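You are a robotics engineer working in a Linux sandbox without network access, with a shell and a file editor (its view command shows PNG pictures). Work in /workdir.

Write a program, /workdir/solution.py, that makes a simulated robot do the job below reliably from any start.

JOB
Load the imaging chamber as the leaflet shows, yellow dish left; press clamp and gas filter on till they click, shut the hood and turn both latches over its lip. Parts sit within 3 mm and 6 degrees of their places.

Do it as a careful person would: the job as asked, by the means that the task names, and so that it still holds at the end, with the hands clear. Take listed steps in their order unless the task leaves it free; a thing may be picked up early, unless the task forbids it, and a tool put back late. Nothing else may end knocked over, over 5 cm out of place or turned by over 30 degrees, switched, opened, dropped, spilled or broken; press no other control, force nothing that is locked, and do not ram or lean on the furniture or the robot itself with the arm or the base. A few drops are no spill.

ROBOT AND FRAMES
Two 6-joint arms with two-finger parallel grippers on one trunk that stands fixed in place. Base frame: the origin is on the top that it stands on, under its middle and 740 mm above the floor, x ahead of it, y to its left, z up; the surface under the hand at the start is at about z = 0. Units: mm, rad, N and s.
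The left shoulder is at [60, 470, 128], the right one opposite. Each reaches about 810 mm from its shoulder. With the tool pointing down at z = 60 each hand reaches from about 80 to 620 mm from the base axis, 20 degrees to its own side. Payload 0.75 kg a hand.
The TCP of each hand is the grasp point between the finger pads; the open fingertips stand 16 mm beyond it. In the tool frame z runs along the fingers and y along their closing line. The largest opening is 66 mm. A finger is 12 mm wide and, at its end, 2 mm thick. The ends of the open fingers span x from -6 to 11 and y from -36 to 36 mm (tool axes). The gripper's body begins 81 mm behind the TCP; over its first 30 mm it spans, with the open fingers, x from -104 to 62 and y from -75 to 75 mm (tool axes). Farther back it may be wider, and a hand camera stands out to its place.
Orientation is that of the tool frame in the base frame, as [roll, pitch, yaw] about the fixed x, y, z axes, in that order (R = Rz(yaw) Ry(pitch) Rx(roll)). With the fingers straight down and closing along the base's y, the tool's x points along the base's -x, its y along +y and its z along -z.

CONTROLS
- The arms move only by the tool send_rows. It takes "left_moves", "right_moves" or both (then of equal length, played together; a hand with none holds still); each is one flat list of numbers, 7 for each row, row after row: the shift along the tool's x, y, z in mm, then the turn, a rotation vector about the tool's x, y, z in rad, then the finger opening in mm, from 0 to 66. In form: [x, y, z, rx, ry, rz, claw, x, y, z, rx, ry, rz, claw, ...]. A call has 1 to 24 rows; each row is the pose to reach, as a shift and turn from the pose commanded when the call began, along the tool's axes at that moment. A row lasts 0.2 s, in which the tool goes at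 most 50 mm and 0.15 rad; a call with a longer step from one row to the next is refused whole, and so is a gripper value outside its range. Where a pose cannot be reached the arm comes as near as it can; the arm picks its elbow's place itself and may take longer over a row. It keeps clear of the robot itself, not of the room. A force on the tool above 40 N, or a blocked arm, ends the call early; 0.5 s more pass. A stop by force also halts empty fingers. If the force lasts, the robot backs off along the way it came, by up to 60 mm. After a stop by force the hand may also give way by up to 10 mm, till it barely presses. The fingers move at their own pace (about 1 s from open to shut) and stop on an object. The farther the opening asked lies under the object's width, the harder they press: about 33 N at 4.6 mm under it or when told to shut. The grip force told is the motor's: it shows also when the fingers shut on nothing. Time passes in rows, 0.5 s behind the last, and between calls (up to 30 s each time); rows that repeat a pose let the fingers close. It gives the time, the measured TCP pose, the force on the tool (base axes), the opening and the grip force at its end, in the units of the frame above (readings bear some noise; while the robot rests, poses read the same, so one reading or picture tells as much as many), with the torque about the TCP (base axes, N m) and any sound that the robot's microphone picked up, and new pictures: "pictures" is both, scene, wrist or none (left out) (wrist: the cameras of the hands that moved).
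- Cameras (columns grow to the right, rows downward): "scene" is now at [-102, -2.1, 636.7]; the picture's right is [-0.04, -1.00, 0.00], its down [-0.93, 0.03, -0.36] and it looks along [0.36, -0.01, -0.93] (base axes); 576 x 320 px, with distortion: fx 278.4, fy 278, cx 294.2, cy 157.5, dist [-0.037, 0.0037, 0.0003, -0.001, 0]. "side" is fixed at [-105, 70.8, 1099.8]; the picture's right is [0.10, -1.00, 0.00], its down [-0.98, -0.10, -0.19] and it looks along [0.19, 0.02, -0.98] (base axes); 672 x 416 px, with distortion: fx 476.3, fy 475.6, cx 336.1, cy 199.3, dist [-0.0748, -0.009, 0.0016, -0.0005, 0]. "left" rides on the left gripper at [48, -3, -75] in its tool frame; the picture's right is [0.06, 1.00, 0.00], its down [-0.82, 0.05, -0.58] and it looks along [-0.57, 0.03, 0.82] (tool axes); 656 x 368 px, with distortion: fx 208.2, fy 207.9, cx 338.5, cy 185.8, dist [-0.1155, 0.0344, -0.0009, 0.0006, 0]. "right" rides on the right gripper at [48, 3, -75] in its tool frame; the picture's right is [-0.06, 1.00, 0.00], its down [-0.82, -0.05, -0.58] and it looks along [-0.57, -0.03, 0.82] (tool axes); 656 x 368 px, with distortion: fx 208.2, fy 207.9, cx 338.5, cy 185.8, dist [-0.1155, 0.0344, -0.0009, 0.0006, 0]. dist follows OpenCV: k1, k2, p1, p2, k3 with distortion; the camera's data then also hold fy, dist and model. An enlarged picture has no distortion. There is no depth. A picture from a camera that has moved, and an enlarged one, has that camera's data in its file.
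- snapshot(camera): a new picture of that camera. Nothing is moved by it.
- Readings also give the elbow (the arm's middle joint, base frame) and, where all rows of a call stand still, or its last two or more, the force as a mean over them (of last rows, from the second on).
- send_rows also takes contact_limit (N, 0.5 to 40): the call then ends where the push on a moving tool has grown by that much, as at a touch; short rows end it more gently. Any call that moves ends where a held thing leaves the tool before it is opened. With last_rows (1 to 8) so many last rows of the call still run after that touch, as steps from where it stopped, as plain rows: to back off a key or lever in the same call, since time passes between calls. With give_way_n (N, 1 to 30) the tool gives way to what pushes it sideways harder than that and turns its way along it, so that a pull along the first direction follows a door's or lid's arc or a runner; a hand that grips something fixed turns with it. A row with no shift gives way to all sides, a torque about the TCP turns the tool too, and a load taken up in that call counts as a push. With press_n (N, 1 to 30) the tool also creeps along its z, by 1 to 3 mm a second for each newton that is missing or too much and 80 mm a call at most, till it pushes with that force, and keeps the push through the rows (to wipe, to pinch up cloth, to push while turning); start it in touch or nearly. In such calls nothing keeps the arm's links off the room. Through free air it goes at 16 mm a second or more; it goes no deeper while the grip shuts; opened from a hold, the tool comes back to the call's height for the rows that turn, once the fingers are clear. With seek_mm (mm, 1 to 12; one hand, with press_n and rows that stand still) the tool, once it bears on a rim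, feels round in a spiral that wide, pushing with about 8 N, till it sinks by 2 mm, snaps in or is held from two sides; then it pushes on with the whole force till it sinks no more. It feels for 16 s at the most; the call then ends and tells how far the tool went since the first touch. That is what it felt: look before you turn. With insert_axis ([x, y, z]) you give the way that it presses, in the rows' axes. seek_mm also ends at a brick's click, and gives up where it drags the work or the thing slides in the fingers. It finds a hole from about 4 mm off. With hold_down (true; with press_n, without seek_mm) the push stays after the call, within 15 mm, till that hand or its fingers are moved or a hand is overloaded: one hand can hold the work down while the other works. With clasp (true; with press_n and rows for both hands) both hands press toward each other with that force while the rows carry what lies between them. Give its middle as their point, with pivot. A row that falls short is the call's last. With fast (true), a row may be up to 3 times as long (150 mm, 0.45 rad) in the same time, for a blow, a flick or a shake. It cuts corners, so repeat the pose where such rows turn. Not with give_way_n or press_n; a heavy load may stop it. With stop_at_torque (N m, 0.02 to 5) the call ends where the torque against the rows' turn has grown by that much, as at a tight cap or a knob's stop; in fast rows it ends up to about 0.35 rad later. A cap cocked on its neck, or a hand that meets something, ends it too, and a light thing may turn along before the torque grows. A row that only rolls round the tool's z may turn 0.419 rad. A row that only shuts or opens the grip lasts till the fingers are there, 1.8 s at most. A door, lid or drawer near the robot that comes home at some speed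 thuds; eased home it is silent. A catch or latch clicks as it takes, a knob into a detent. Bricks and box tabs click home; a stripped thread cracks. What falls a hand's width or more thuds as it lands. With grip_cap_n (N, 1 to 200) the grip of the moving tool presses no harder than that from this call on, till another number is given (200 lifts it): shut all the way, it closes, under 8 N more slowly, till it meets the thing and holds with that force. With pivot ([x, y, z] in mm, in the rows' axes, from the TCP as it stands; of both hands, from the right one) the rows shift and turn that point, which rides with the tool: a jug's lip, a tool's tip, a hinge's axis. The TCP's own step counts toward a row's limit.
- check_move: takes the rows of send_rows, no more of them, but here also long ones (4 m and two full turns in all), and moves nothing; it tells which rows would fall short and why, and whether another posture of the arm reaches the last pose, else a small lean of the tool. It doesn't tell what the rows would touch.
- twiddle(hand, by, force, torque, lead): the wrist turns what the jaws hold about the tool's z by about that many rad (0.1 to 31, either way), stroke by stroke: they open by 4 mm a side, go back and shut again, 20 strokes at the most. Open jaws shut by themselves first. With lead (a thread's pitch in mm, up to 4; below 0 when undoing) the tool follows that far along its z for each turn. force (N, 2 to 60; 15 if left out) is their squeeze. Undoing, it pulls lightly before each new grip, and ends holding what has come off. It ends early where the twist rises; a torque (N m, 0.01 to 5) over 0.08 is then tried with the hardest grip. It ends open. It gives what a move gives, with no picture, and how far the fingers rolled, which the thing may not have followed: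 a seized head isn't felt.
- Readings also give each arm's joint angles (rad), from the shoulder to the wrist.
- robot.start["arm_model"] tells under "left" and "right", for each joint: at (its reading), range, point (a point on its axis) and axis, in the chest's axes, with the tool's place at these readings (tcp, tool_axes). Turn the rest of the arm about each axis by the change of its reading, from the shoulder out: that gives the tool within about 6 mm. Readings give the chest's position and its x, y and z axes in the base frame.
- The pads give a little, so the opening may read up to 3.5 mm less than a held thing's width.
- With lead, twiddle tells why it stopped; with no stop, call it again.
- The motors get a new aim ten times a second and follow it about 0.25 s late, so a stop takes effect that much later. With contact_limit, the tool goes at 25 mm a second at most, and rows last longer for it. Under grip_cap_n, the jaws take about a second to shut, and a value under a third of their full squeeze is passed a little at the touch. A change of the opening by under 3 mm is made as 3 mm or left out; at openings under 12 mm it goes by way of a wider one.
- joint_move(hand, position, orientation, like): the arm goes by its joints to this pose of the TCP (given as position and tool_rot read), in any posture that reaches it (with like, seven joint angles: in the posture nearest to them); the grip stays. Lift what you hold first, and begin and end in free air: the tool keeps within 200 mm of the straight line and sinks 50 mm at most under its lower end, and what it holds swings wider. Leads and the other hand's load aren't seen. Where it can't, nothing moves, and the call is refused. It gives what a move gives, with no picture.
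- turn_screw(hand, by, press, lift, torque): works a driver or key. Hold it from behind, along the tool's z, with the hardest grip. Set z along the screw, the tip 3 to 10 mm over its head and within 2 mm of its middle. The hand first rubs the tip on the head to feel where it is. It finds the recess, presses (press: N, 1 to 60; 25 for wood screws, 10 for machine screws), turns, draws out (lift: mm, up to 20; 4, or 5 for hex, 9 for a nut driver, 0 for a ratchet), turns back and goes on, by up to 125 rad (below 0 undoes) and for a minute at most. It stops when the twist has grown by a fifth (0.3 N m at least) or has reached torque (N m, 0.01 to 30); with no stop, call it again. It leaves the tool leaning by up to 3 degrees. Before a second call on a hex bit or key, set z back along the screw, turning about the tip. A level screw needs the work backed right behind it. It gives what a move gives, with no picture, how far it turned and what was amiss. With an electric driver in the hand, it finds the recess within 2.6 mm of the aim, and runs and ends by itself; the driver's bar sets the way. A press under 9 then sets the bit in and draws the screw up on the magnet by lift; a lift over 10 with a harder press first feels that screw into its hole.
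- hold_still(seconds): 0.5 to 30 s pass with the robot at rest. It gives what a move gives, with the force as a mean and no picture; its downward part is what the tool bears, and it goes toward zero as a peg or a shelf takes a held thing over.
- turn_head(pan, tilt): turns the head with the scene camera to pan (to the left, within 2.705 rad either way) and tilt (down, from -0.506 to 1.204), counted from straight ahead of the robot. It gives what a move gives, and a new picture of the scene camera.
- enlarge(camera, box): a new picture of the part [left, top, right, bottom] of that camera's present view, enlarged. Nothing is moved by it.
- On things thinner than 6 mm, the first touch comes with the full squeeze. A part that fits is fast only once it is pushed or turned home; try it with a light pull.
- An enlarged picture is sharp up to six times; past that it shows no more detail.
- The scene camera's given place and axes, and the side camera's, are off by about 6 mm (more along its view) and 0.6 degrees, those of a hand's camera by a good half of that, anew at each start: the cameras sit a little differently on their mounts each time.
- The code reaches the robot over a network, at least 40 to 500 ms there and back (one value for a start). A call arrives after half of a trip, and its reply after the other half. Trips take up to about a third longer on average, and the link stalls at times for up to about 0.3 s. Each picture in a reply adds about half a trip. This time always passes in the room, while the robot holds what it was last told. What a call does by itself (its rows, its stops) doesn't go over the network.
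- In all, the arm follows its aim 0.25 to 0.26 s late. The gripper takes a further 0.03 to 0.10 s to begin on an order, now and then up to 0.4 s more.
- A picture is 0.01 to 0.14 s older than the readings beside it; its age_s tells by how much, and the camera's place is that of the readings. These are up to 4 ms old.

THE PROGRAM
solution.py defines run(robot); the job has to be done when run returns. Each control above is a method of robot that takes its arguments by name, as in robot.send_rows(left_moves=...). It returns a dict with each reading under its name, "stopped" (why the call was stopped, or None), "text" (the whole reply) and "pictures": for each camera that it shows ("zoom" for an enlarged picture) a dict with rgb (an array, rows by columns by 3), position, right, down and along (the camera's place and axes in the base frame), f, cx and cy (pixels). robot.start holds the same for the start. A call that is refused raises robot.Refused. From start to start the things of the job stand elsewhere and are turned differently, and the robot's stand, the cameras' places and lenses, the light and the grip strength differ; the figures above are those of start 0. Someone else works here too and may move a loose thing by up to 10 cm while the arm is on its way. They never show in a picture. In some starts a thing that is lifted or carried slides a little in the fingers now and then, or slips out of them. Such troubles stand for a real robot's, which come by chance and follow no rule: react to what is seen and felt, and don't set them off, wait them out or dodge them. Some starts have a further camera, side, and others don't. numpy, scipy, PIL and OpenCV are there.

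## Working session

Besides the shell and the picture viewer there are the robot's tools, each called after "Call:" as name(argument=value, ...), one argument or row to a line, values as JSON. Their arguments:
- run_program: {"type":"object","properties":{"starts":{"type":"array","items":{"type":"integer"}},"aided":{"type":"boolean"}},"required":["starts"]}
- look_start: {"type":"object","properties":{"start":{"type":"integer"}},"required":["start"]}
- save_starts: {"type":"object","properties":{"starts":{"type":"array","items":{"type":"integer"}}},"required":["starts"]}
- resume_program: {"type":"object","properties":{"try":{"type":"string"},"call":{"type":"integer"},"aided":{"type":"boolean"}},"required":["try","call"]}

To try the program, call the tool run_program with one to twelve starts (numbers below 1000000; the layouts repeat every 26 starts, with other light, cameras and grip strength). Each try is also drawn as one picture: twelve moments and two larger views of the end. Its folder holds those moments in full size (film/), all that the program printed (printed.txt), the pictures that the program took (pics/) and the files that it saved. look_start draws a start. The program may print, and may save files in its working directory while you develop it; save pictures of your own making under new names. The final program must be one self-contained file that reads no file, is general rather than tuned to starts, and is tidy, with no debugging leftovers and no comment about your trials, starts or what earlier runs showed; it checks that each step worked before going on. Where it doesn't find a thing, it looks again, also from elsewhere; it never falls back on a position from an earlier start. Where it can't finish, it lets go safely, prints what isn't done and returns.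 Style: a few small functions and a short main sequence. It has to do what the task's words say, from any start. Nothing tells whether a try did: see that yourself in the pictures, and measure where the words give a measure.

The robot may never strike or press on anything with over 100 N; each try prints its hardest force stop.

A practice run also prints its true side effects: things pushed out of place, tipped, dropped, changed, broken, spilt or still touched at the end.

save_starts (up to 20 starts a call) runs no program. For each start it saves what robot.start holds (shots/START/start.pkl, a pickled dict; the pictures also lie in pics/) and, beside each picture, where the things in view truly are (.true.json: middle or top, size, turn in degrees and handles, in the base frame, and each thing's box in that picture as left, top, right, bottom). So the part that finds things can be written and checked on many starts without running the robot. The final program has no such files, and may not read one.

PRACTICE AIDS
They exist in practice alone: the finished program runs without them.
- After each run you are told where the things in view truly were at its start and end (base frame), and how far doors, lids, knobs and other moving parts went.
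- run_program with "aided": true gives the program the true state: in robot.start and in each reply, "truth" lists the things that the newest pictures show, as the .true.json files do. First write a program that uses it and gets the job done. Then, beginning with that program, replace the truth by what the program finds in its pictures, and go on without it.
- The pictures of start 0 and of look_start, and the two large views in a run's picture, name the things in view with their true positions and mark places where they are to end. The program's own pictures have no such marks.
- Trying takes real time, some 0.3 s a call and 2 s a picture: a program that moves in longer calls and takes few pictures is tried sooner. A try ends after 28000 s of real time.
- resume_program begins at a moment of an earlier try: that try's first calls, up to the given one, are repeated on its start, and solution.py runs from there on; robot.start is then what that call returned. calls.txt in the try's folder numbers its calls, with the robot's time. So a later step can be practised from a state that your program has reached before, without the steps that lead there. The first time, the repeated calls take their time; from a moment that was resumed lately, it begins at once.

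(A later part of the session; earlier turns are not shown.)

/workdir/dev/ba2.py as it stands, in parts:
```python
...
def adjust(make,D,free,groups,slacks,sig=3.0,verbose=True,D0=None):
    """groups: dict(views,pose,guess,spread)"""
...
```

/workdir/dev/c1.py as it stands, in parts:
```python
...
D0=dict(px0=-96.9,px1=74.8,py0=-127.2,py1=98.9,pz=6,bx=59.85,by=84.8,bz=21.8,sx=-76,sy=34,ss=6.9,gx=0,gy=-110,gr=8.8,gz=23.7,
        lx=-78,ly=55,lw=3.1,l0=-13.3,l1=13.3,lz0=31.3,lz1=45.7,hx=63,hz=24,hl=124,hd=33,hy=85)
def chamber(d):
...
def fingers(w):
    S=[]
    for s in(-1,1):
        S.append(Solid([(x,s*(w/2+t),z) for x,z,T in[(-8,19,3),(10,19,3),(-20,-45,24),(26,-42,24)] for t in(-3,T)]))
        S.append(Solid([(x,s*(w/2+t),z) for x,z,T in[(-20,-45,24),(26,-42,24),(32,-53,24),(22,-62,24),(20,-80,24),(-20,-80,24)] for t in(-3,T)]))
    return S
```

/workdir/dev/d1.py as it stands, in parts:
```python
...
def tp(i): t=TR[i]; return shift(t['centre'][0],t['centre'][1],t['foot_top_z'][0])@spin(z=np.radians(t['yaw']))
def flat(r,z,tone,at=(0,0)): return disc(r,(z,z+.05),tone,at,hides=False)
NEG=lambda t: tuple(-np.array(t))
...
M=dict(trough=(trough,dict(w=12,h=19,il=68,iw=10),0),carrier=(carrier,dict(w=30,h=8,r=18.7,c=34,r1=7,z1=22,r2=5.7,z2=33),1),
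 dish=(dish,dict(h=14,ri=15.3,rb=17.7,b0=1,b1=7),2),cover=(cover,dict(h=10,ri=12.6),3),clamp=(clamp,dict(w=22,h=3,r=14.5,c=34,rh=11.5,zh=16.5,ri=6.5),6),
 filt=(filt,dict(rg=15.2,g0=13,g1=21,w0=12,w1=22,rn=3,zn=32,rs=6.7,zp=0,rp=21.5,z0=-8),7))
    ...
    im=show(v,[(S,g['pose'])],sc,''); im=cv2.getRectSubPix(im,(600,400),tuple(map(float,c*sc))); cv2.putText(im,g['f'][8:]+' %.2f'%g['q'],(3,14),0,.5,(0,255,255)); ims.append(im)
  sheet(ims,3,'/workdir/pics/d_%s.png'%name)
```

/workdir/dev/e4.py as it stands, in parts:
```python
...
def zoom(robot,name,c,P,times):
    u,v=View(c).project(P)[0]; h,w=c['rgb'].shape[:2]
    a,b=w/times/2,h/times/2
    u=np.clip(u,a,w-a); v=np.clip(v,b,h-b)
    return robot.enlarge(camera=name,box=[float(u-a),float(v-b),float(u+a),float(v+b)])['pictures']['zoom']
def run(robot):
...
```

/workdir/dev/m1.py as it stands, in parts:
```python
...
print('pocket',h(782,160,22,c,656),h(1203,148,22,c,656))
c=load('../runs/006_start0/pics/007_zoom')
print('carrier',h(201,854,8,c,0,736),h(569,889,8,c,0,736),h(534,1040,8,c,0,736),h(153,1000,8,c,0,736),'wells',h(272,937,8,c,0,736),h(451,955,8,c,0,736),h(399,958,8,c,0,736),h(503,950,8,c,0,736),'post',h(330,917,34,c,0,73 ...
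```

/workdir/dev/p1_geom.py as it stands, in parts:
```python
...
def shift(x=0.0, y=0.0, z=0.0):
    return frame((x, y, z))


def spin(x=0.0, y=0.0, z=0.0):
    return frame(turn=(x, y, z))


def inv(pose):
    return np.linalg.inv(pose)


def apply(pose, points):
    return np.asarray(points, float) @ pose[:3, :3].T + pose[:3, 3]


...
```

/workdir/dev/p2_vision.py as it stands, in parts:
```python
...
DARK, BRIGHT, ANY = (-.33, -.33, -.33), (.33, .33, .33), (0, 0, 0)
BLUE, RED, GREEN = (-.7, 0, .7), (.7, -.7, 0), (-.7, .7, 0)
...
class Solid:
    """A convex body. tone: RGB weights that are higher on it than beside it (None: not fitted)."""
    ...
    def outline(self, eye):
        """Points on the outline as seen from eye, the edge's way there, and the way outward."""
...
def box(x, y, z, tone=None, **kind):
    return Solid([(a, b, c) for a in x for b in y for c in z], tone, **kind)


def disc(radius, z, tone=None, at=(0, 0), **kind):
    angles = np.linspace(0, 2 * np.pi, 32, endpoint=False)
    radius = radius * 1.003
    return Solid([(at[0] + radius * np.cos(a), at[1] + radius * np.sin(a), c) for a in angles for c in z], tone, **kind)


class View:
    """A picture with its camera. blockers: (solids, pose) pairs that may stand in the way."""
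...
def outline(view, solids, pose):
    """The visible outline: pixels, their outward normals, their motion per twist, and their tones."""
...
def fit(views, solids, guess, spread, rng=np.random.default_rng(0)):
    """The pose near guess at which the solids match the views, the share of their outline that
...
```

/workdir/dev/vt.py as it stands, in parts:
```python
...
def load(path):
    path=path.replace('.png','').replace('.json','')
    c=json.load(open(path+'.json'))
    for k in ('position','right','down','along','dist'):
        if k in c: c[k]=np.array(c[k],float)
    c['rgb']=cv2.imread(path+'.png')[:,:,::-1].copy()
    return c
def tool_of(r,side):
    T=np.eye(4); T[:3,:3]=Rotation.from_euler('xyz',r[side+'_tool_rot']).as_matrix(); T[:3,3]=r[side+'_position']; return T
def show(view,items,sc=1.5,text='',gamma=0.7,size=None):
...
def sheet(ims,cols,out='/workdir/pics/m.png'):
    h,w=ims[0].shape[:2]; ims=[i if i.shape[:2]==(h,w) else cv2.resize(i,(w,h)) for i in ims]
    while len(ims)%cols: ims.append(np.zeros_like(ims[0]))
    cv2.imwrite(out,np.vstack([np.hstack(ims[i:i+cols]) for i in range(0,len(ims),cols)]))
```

View /workdir/pics/m.png

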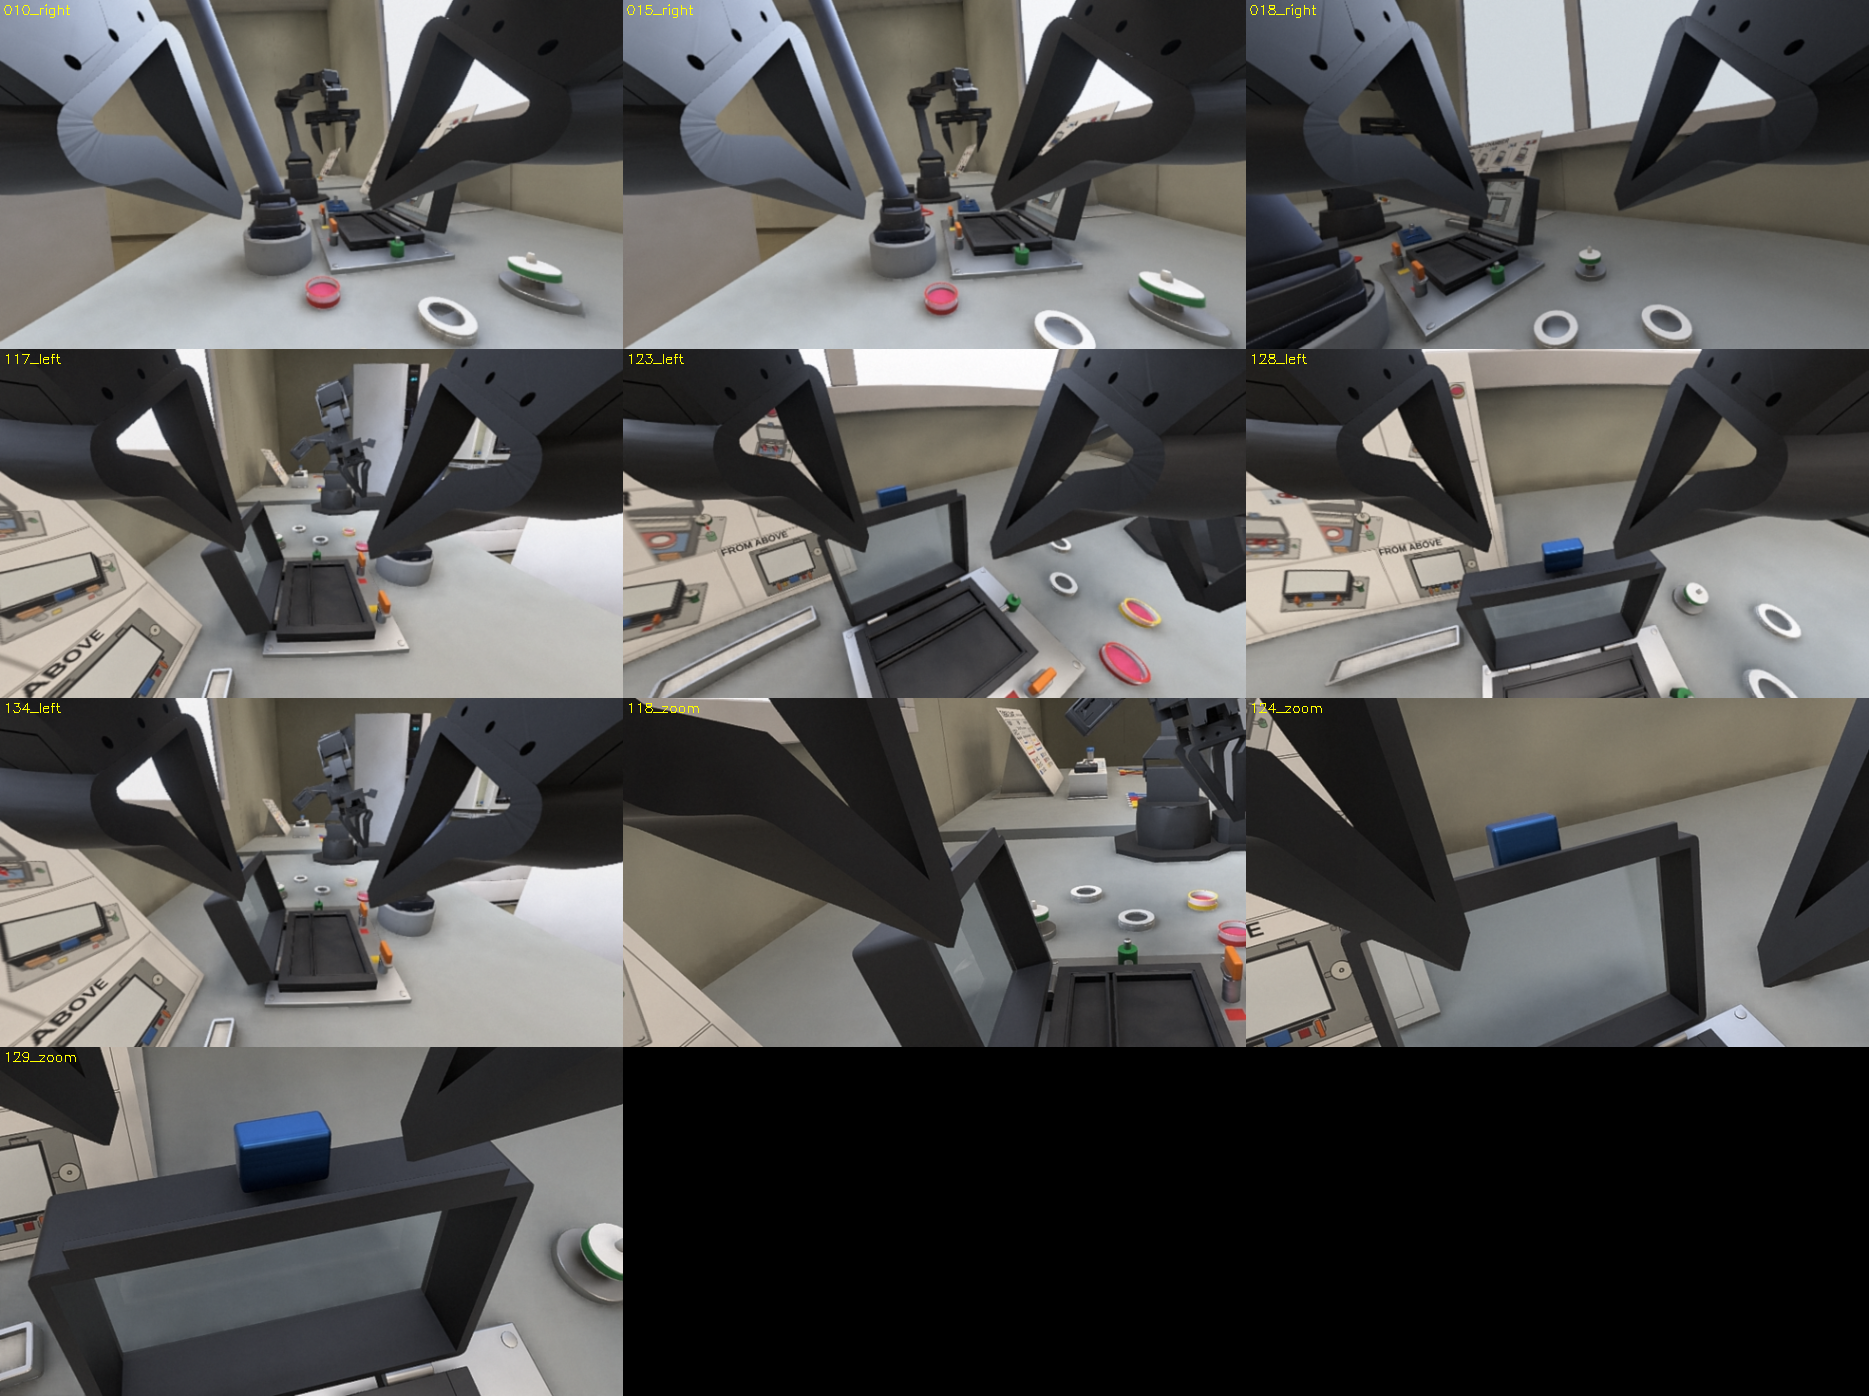

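View /workdir/pics/m2.png

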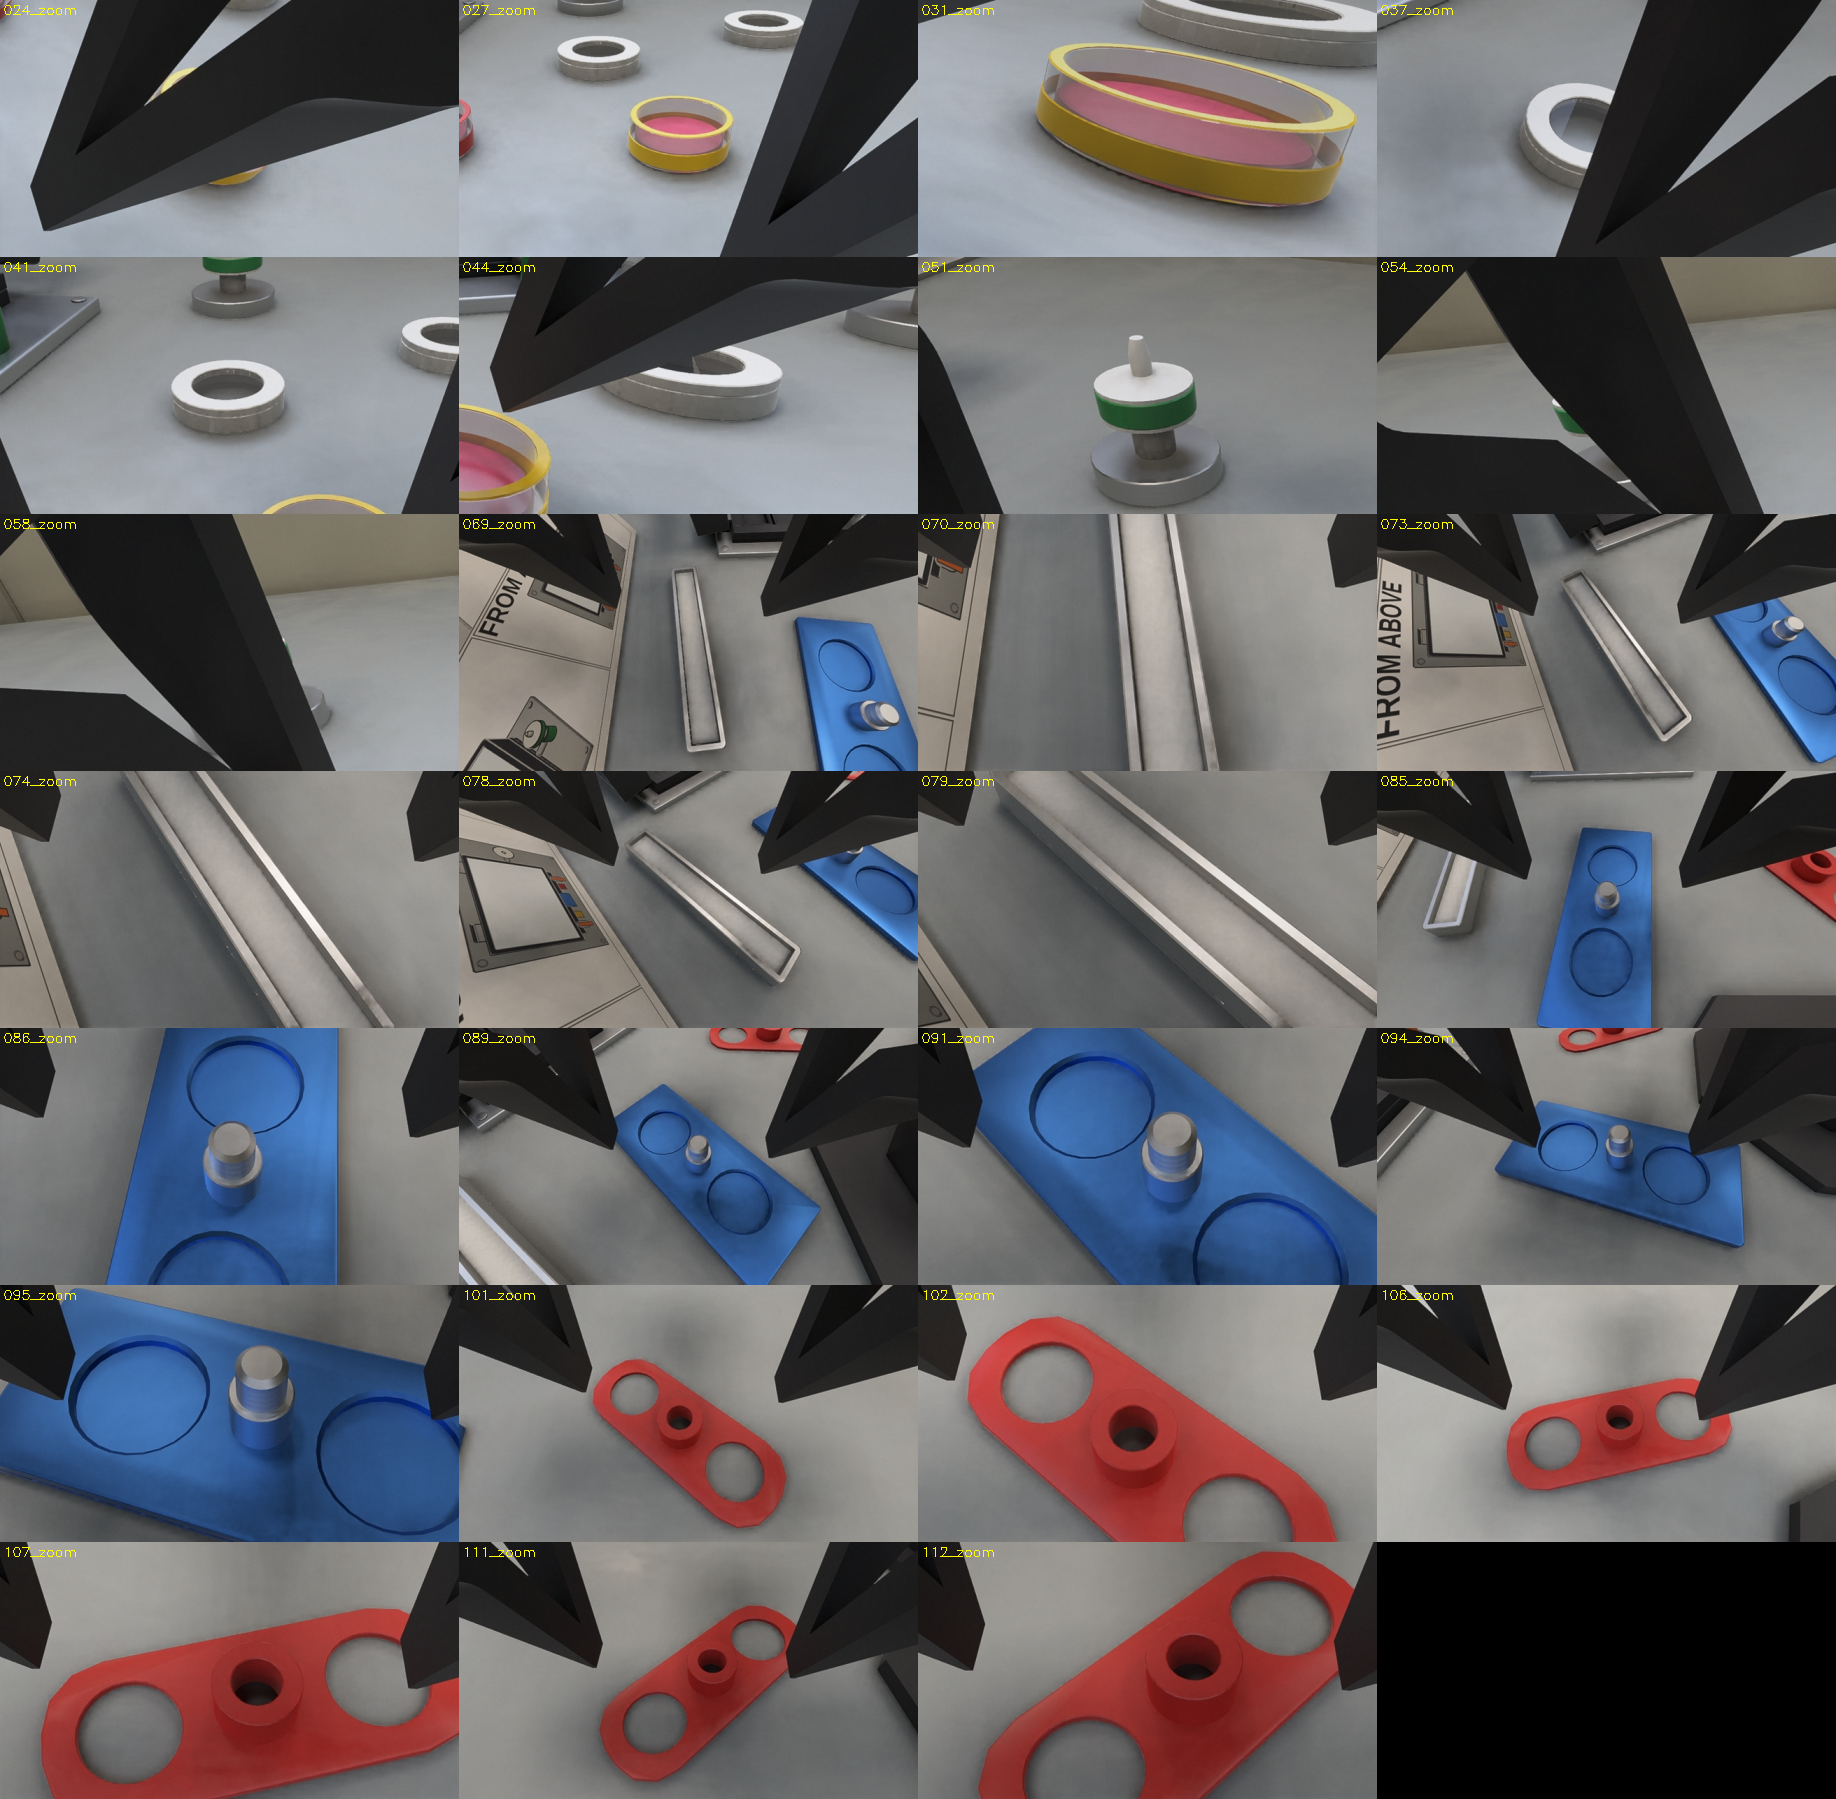

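```bash
cd /workdir/dev; python3 - <<'E'
import pickle,numpy as np
L=pickle.load(open('../runs/013_start0/log.pkl','rb'))
for d in L[1:14]:
    s=d['side']; print(d['t'],d[s+'_position'],d[s+'_tool_rot'],d[s+'_joint angles'],[l for l in d['text'].split('\n') if not l.startswith(('left_','right_','chest','head','t:','right j'))])
E
sed -n 8,22p ../runs/013_start0/calls.txt
```

```text
16.9 [33.3, -200.6, 133.1] [-3.115, 0.917, -1.552] [1.827, -0.712, 0.0, 2.766, -0.855, 0.286, 0.981] []
20.9 [45.4, -201.4, 144.7] [-3.123, 0.897, -1.483] [1.614, -0.757, 0.0, 2.73, 0.056, 0.274, -0.082] []
24.3 [91.6, -203.1, 149.2] [-3.13, 0.914, -2.394] [2.063, -0.443, 0.0, 2.552, -1.063, 1.077, 1.887] []
30.1 [-46.6, -166.0, 55.1] [-3.138, 0.019, -2.098] [1.918, 0.045, 0.0, 2.129, -0.021, 0.958, 0.885] []
33.6 [-51.9, -171.2, 46.1] [3.14, 0.367, -2.805] [2.149, 0.113, 0.0, 2.129, -0.419, 1.028, 2.053] []
38.0 [-46.0, -182.8, 34.8] [-3.116, 0.711, -1.581] [2.194, -0.122, 0.0, 2.658, -1.539, 0.419, 2.051] []
44.6 [45.4, -171.5, 54.9] [3.141, 0.017, -2.098] [1.627, -0.024, 0.0, 2.217, -0.01, 0.935, 0.588] []
48.1 [38.2, -175.3, 46.7] [3.131, 0.366, -2.808] [1.888, -0.012, 0.0, 2.292, -0.473, 0.902, 1.857] []
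52.5 [45.7, -188.4, 36.2] [-3.124, 0.711, -1.59] [1.703, -0.258, 0.0, 2.789, -2.241, 0.147, 2.36] []
59.5 [153.9, -207.6, 16.8] [3.133, 0.016, -2.693] [1.229, 0.009, 0.0, 2.342, -0.005, 0.775, 0.784] ['stops so far: 1, the hardest at 45 N']
63.0 [145.9, -205.7, 19.1] [3.128, 0.361, 2.925] [1.51, 0.042, 0.0, 2.347, -0.482, 0.855, 2.063] ['stops so far: 1, the hardest at 45 N']
65.6 [142.3, -205.5, 20.3] [3.105, 0.395, 3.016] [1.552, 0.019, 0.0, 2.386, -0.553, 0.822, 2.068] ['stops so far: 2, the hardest at 51 N']
71.6 [69.4, -104.8, 148.8] [3.08, -0.299, 3.138] [1.381, 0.04, 0.0, 1.82, 0.319, 1.288, 1.3] ['stops so far: 2, the hardest at 51 N']
8 16.9 s send_rows
9 18.0 s send_rows
10 19.1 s send_rows
11 20.0 s send_rows
12 20.9 s send_rows
13 23.4 s send_rows
14 24.3 s send_rows
15 25.4 s send_rows
16 27.7 s send_rows
17 29.2 s send_rows
18 30.1 s send_rows
19 30.4 s enlarge
20 32.7 s send_rows
21 33.6 s send_rows
22 33.9 s enlarge
```

```bash
cd /workdir/dev; cat > d2.py <<'E'
from d1 import *
P_,G_=pickle.load(open('f5.pkl','rb')); MOUNT={g['name']:inv(g['pose'])@g['M'] for g in G_}
name=sys.argv[1]; make,D,i=M[name]
if name=='carrier': D.update(r=19.2,h=7,r1=7.8,z1=20.6,r2=6,z2=33); 
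if name=='trough': D.update(il=67.5,iw=9.3)
if name=='clamp':
    D.update(r=13.6,rh=11.1,e1=56,f1=8,e2=51,f2=17,e3=42)
    def make(d): return [Solid([(a*x,b*y,z) for a in(-1,1) for b in(-1,1) for x,y in((d['e0'],0),(d['e1'],d['f1']),(d['e2'],d['f2']),(d['e3'],d['w'])) for z in(0,d['h'])],RED),flat(d['r'],d['h'],NEG(RED),(d['c'],0)),flat(d['r'],d['h'],NEG(RED),(-d['c'],0)),disc(d['rh'],(d['h'],d['zh']),None),flat(d['rh'],d['zh'],ANY),flat(d['ri'],d['zh'],DARK)]
    D['e0']=57
if name=='carrier':
    def make(d): return [box((-70,70),(-d['w'],d['w']),(0,d['h']),BLUE),flat(d['r'],d['h'],DARK,(d['c'],0)),flat(d['r'],d['h'],DARK,(-d['c'],0)),disc(d['r1'],(d['h'],d['z1']),None),flat(d['r1'],d['z1'],NEG(BLUE)),disc(d['r2'],(d['z1'],d['z2']),None),flat(d['r2'],d['z2'],NEG(BLUE)),flat(d['r3'],d['z3'],ANY)]
    D.update(r3=4.5,z3=34,z2=32.5)
L=pickle.load(open('../runs/013_start0/log.pkl','rb')); G=[]
for d in L[1:]:
    s=d['side']; zs=[z for n,z in d['zooms'] if n==name]
    if not zs: continue
    T=tool_of(d,s); vs=[View(p,T@MOUNT['0'+s],[(fingers(66),T)]) for p in zs+[d['pictures'][s]]]
    S=make(D); P=tp(i)
    if len(outline(vs[0],S,P)[0])<30: continue
    best=max((fit(vs[-1:],S,P,[8,8,8,.04,.04,.04]) for k in range(5)),key=lambda r:r[1]); best=fit(vs,S,best[0],[1,1,1,.01,.01,.01])
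    print(best[0][:3,3]-P[:3,3],best[1])
    if best[1]>.35: G.append(dict(views=vs,pose=best[0],guess=P,spread=[8,8,8,.05,.05,.05],f='        013'))
for f in dict(dish=['008_start0/pics/024','006_start0/pics/008'],cover=['008_start0/pics/019','006_start0/pics/009'],filt=['008_start0/pics/014','006_start0/pics/013'],carrier=['006_start0/pics/007'],trough=['006_start0/pics/006'],clamp=['006_start0/pics/012'])[name]:
    v=View(load('../runs/'+f+'_zoom')); S=make(D); P=tp(i)
    best=max((fit([v],S,P,[8,8,8,.03,.03,.03]) for k in range(8)),key=lambda r:r[1]); G.append(dict(views=[v],pose=best[0],guess=P,spread=[8,8,8,.04,.04,.04],f='        '+f))
D=adjust(make,D,list(D),G,[4,4,3,3,2,2,1.5,1.5,1,1,1],sig=2)
ims=[]
for g in G[:6]:
    v=g['views'][0]; S=make(D); px=outline(v,S,g['pose'])[0]; c=(px.min(0)+px.max(0))/2; ext=max((px.max(0)-px.min(0))*[1,1.5])*1.2; sc=480/ext
    im=show(v,[(S,g['pose'])],sc,''); im=cv2.getRectSubPix(im,(480,320),tuple(map(float,c*sc))); cv2.putText(im,g['f'][8:]+' %.2f'%g['q'],(3,14),0,.5,(0,255,255)); ims.append(im)
sheet(ims[:4]+[ims[0]*0]*(4-len(ims[:4])),4,'/workdir/pics/d_%s.png'%name)
E
for n in trough carrier dish; do python3 d2.py $n; done > /tmp/a.txt 2>&1 & for n in cover clamp filt; do python3 d2.py $n; done; wait; cat /tmp/a.txt; python3 -c "
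import cv2,numpy as np
cv2.imwrite('../pics/m.png',np.vstack([cv2.imread('../pics/d_%s.png'%n) for n in 'trough carrier dish cover clamp filt'.split()]))"
```

```text
[ 2.71  2.03 -2.6 ] 0.8921568627450981
q 0.972 h=8.98(0.05) ri=12.94(0.04)
[ 8.01  8.89 -2.66] 0.7715231788079471
[ 6.1   8.45 -2.56] 0.7231040564373897
[ 4.44  8.96 -1.55] 0.7223230490018149
q 0.927 w=21.90(1.32) h=-1.74(0.47) r=13.60(2.00) c=34.00(2.00) rh=11.30(0.11) zh=13.86(0.34) ri=6.33(0.06) e1=56.18(1.76) f1=7.96(1.92) e2=51.16(1.80) f2=16.92(1.63) e3=42.13(1.87) e0=57.18(1.75)
[-1.62  3.6  -0.65] 0.5729166666666666
q 0.728 rg=15.25(0.06) g0=13.27(0.88) g1=21.01(2.00) w0=12.00(2.00) w1=20.98(0.88) rn=2.49(0.06) zn=31.87(0.88) rs=6.87(0.04) zp=0.07(0.88) rp=21.74(0.07) z0=-7.71(0.88)
[-1.6   5.47 -6.49] 0.9547123623011016
[-5.83  4.76 -9.1 ] 0.947187141216992
[-4.17  4.17 -4.51] 0.8362168396770473
q 0.929 w=12.11(0.03) h=18.40(0.24) il=67.24(0.07) iw=9.33(0.02)
[ 0.45  6.2  -1.88] 0.946058091286307
[-0.67  5.88 -1.42] 0.8465909090909091
[-2.03  5.51 -0.93] 0.8426626323751891
q 0.973 w=29.92(0.03) h=0.99(0.18) r=19.22(0.02) c=34.17(0.03) r1=8.05(0.02) z1=15.59(0.18) r2=6.02(0.02) z2=26.57(0.17) r3=4.53(0.02) z3=28.14(0.18)
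[1.13 1.41 1.01] 0.7088607594936709
[2.03 3.01 3.3 ] 0.68
q 0.901 h=13.80(1.11) ri=15.23(0.03) rb=17.58(0.04) b0=1.31(1.11) b1=7.14(1.11)
```

View /workdir/pics/m.png

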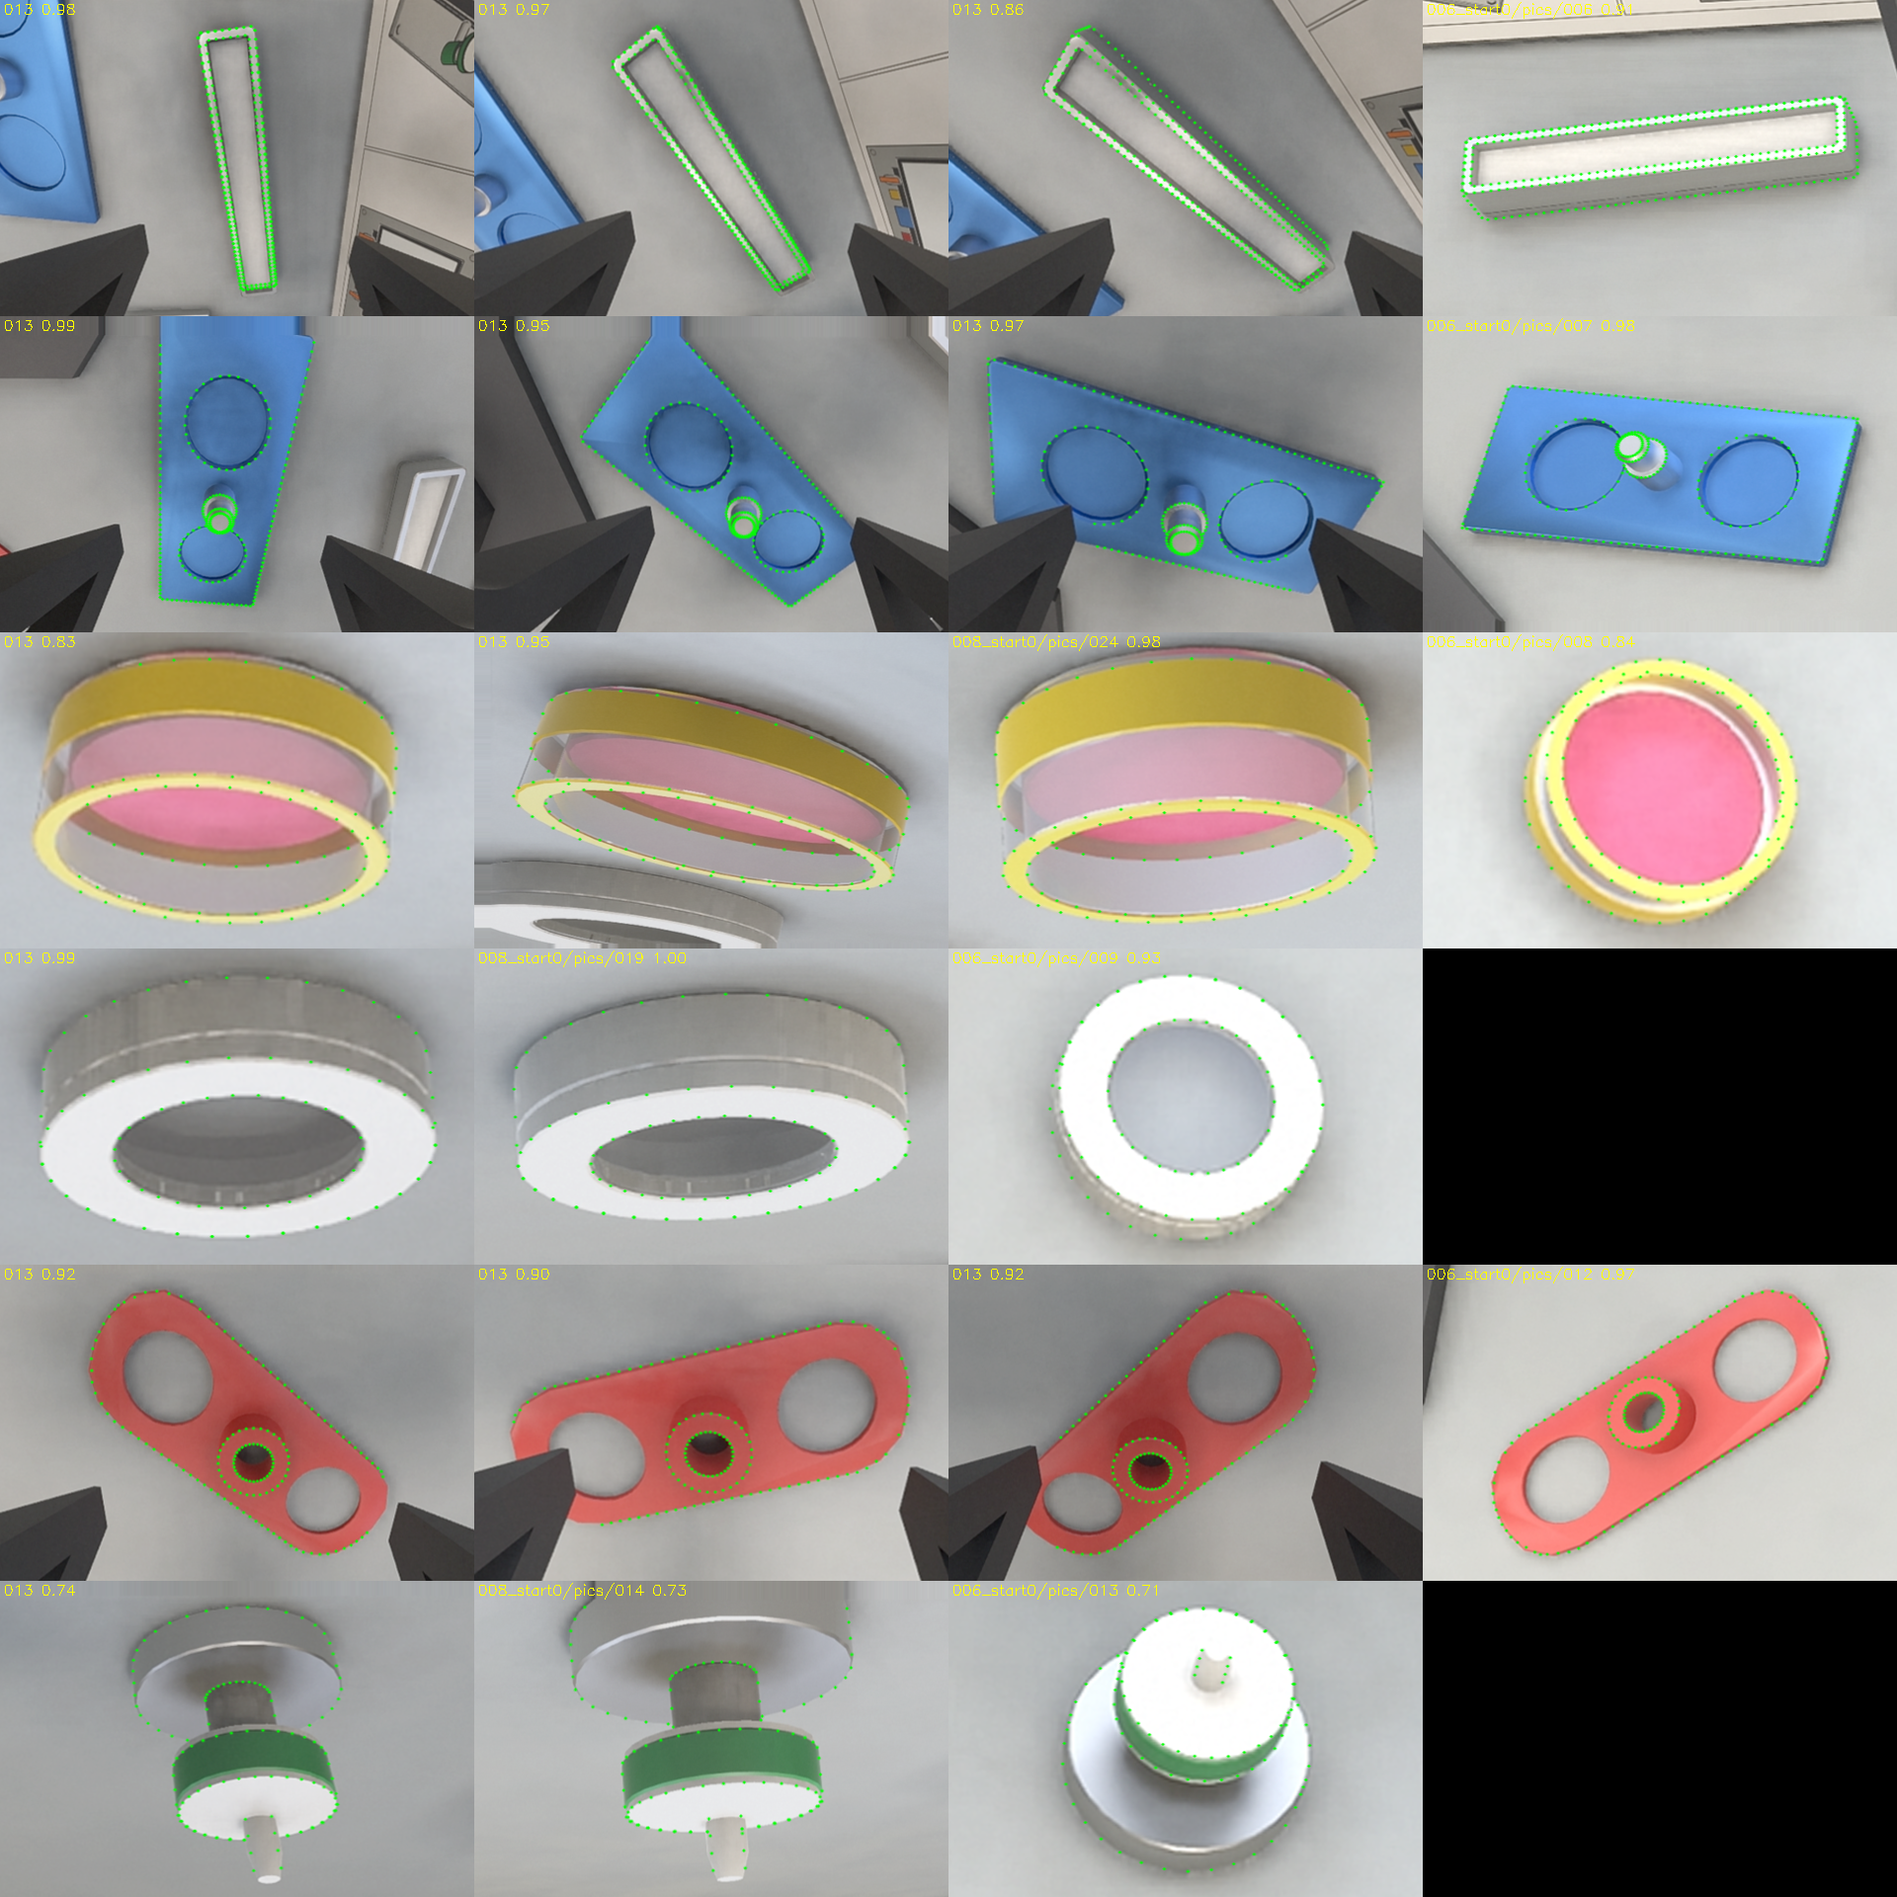

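```bash
cd /workdir/dev; cat > d3.py <<'E'
from ba2 import *
from c1 import *
P_,G_=pickle.load(open('f5.pkl','rb')); MOUNT={g['name']:inv(g['pose'])@g['M'] for g in G_}
D=dict(D0,h0=-123,h1=-3,hy=85,z0=-1,z1=33,lip=7,lz=2,lipy=72,k0=-123,k1=-143,ky=15,kz0=19,kz1=31)
def make(d):
    S=chamber(d)[:-1]; H=shift(63,0,24)@spin(y=np.radians(105))
    def b(x,y,z,t): return Solid(apply(H,[(a,b,c) for a in x for b in y for c in z]),t)
    return S+[b((d['h0'],d['h1']),(-d['hy'],d['hy']),(d['z0'],d['z1']),DARK),b((d['h0']-d['lip'],d['h0']),(-d['lipy'],d['lipy']),(d['z0'],d['lz']),ANY),b((d['k0'],d['k1']),(-d['ky'],d['ky']),(d['kz0'],d['kz1']),BLUE)]
L=pickle.load(open('../runs/013_start0/log.pkl','rb')); G=[]; C=shift(165,70,0)
for d in L[-4:]:
    s=d['side']; T=tool_of(d,s); vs=[View(p,T@MOUNT['0'+s],[(fingers(66),T)]) for p in [z for n,z in d['zooms']]+[d['pictures'][s]]]
    best=max((fit(vs[-1:],make(D),C,[8,8,8,.04,.04,.04]) for k in range(5)),key=lambda r:r[1]); print(best[1])
    G.append(dict(views=vs,pose=best[0],guess=C,spread=[8,8,8,.05,.05,.05]))
vs=[View(load('../runs/006_start0/pics/00%d_zoom'%k)) for k in (5,1,2,3)]
best=max((fit(vs,make(D),C,[8,8,8,.01,.01,.01]) for k in range(5)),key=lambda r:r[1]); G.append(dict(views=vs,pose=best[0],guess=C,spread=[8,8,8,.05,.05,.05]))
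D=adjust(make,D,'h0 h1 hy z0 z1 lip lz lipy k1 ky kz0 kz1'.split(),G,[6,6,4,4,3,3,2,2,1.5,1,1],sig=4)
sheet([show(g['views'][0],[(make(D),g['pose'])],1.4,size=(918,515)) for g in G]+[show(G[1]['views'][1],[(make(D),G[1]['pose'])],1.4,size=(918,515))],2)
E
python3 d3.py; cd ..; python3 - <<'E'
import json,numpy as np
for s in range(13):
    T={}
    for c in('scene','side','left','right'):
        try:
            for t in json.load(open('shots/%d/pics/000_%s.true.json'%(s,c)))['things']: T.setdefault(t['name'],t)
        except Exception as e: pass
    o=np.array(T['chamber hood']['pivot'][:2])-[63,0]; l=T['leaflet']; t=T['wick trough']
    a=np.radians(l['yaw']+90); n=np.array([np.cos(a),np.sin(a)])
    print(s,o,'leaflet',l['centre'][:2],l['yaw'],'trough',t['centre'][:2],t['yaw'],'gap to foot',round((np.array(l['centre'][:2])-t['centre'][:2])@n-96), 'carrier',T['dish carrier']['centre'][:2],T['dish carrier']['yaw'],'clamp',T['dish clamp']['centre'][:2],T['dish clamp']['yaw'],'filter',T['gas filter']['centre'][:2])
import pickle
for s in range(13):
    d=pickle.load(open('shots/%d/start.pkl'%s,'rb')); print(s,d['left_position'],d['right_position'],d['chest position'],d['arm_model']['left']['point'][0],d['head pan, tilt'],list(d['pictures']))
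E
```

```text
0.8568665377176016
0.7387755102040816
0.7157360406091371
0.8497109826589595
q 0.853 h0=-118.12(0.16) h1=-1.97(0.20) hy=84.60(0.05) z0=0.13(0.14) z1=36.29(0.19) lip=11.88(0.15) lz=-2.26(0.18) lipy=70.73(0.16) k1=-143.34(0.21) ky=15.03(0.09) kz0=16.67(0.29) kz1=30.00(0.31)
0 [165.  70.] leaflet [423.0, 340.0] -88.0 trough [270.0, 264.0] -84.0 gap to foot 60 carrier [160.0, 316.0] -97.0 clamp [10.0, 288.0] -57.0 filter [260.0, -126.0]
1 [165.  20.] leaflet [393.0, 366.0] -87.0 trough [253.0, 232.0] -86.0 gap to foot 51 carrier [171.0, 263.0] -93.0 clamp [90.0, 270.0] -87.0 filter [309.0, -230.0]
2 [165.  70.] leaflet [394.0, 328.0] -90.0 trough [260.0, 280.0] -92.0 gap to foot 38 carrier [155.0, 281.0] -107.0 clamp [11.0, 239.0] -70.0 filter [306.0, -193.0]
3 [215.  20.] leaflet [455.0, 329.0] -98.0 trough [265.0, 300.0] -97.0 gap to foot 88 carrier [182.0, 221.0] -89.0 clamp [15.0, 191.0] -75.0 filter [341.0, -243.0]
4 [165.  70.] leaflet [394.0, 403.0] -91.0 trough [240.0, 294.0] -81.0 gap to foot 56 carrier [141.0, 305.0] -81.0 clamp [16.0, 290.0] -94.0 filter [297.0, -145.0]
5 [215.  20.] leaflet [487.0, 376.0] -92.0 trough [320.0, 253.0] -70.0 gap to foot 67 carrier [203.0, 255.0] -103.0 clamp [8.0, 130.0] -97.0 filter [404.0, -208.0]
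6 [165.  70.] leaflet [401.0, 338.0] -92.0 trough [261.0, 282.0] -90.0 gap to foot 42 carrier [144.0, 277.0] -82.0 clamp [25.0, 293.0] -59.0 filter [307.0, -167.0]
7 [215.  20.] leaflet [453.0, 349.0] -93.0 trough [313.0, 283.0] -87.0 gap to foot 40 carrier [202.0, 242.0] -71.0 clamp [43.0, 227.0] -83.0 filter [369.0, -166.0]
8 [215.  20.] leaflet [452.0, 387.0] -101.0 trough [274.0, 217.0] -91.0 gap to foot 46 carrier [205.0, 242.0] -87.0 clamp [56.0, 256.0] -75.0 filter [381.0, -177.0]
9 [165.  70.] leaflet [402.0, 367.0] -92.0 trough [237.0, 330.0] -79.0 gap to foot 68 carrier [150.0, 306.0] -97.0 clamp [7.0, 206.0] -76.0 filter [280.0, -200.0]
10 [215.  20.] leaflet [443.0, 404.0] -89.0 trough [304.0, 240.0] -83.0 gap to foot 46 carrier [212.0, 256.0] -82.0 clamp [89.0, 213.0] -105.0 filter [302.0, -259.0]
11 [215.  20.] leaflet [435.0, 407.0] -90.0 trough [414.0, 108.0] -83.0 gap to foot -75 carrier [205.0, 227.0] -81.0 clamp [8.0, 235.0] -100.0 filter [341.0, -181.0]
12 [215.  20.] leaflet [464.0, 382.0] -93.0 trough [327.0, 219.0] -92.0 gap to foot 32 carrier [192.0, 222.0] -81.0 clamp [65.0, 202.0] -73.0 filter [358.0, -155.0]
0 [313.7, 401.8, 300.7] [288.6, 5.4, 219.4] [0.0, -0.0, 128.1] [60.0, 470.0, -48.0] [-0.037, 1.201] ['scene', 'right', 'left', 'side']
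1 [353.0, 222.7, 221.7] [280.8, -67.2, 260.4] [-0.1, 0.1, 128.0] [60.0, 470.0, -48.0] [0.131, 1.124] ['scene', 'right', 'left', 'side']
2 [313.5, 394.8, 345.8] [395.4, -469.0, 203.3] [0.0, -0.1, 128.1] [60.0, 470.0, -48.0] [0.213, 1.201] ['scene', 'right', 'left', 'side']
3 [312.0, 166.4, 289.2] [280.7, -66.1, 268.4] [0.0, 0.1, 128.0] [60.0, 470.0, -48.0] [0.098, 1.185] ['scene', 'right', 'left', 'side']
4 [312.4, 278.4, 298.9] [289.6, -1.2, 222.9] [-0.0, -0.0, 127.9] [60.0, 470.0, -48.0] [0.431, 1.201] ['scene', 'right', 'left', 'side']
5 [325.7, 134.5, 221.5] [311.5, -165.1, 221.6] [0.2, 0.0, 127.8] [60.0, 470.0, -48.0] [0.195, 1.072] ['scene', 'right', 'left', 'side']
6 [308.0, 334.1, 311.3] [395.6, -470.1, 203.5] [-0.1, 0.1, 127.9] [60.0, 470.0, -48.0] [-0.136, 1.201] ['scene', 'right', 'left', 'side']
7 [338.2, 245.4, 254.8] [344.9, -73.3, 220.2] [-0.0, -0.3, 128.1] [60.0, 470.0, -48.0] [0.22, 1.105] ['scene', 'right', 'left', 'side']
8 [314.5, 160.7, 247.6] [336.4, -104.7, 220.9] [-0.1, 0.0, 128.1] [60.0, 470.0, -48.0] [0.236, 1.175] ['scene', 'right', 'left', 'side']
9 [280.3, 411.0, 298.3] [395.3, -468.9, 203.2] [-0.1, -0.0, 128.1] [60.0, 470.0, -48.0] [0.033, 1.162] ['scene', 'right', 'left', 'side']
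10 [355.2, 218.5, 221.7] [341.8, -86.1, 220.3] [0.0, 0.0, 127.8] [60.0, 470.0, -48.0] [0.002, 1.201] ['scene', 'right', 'left', 'side']
11 [341.3, 88.4, 241.7] [318.1, -152.9, 221.7] [-0.1, 0.1, 128.2] [60.0, 470.0, -48.0] [0.374, 1.192] ['scene', 'right', 'left', 'side']
12 [333.8, 113.5, 247.7] [383.6, -234.2, 221.4] [-0.1, 0.1, 128.1] [60.0, 470.0, -48.0] [0.077, 1.1] ['scene', 'right', 'left', 'side']
```

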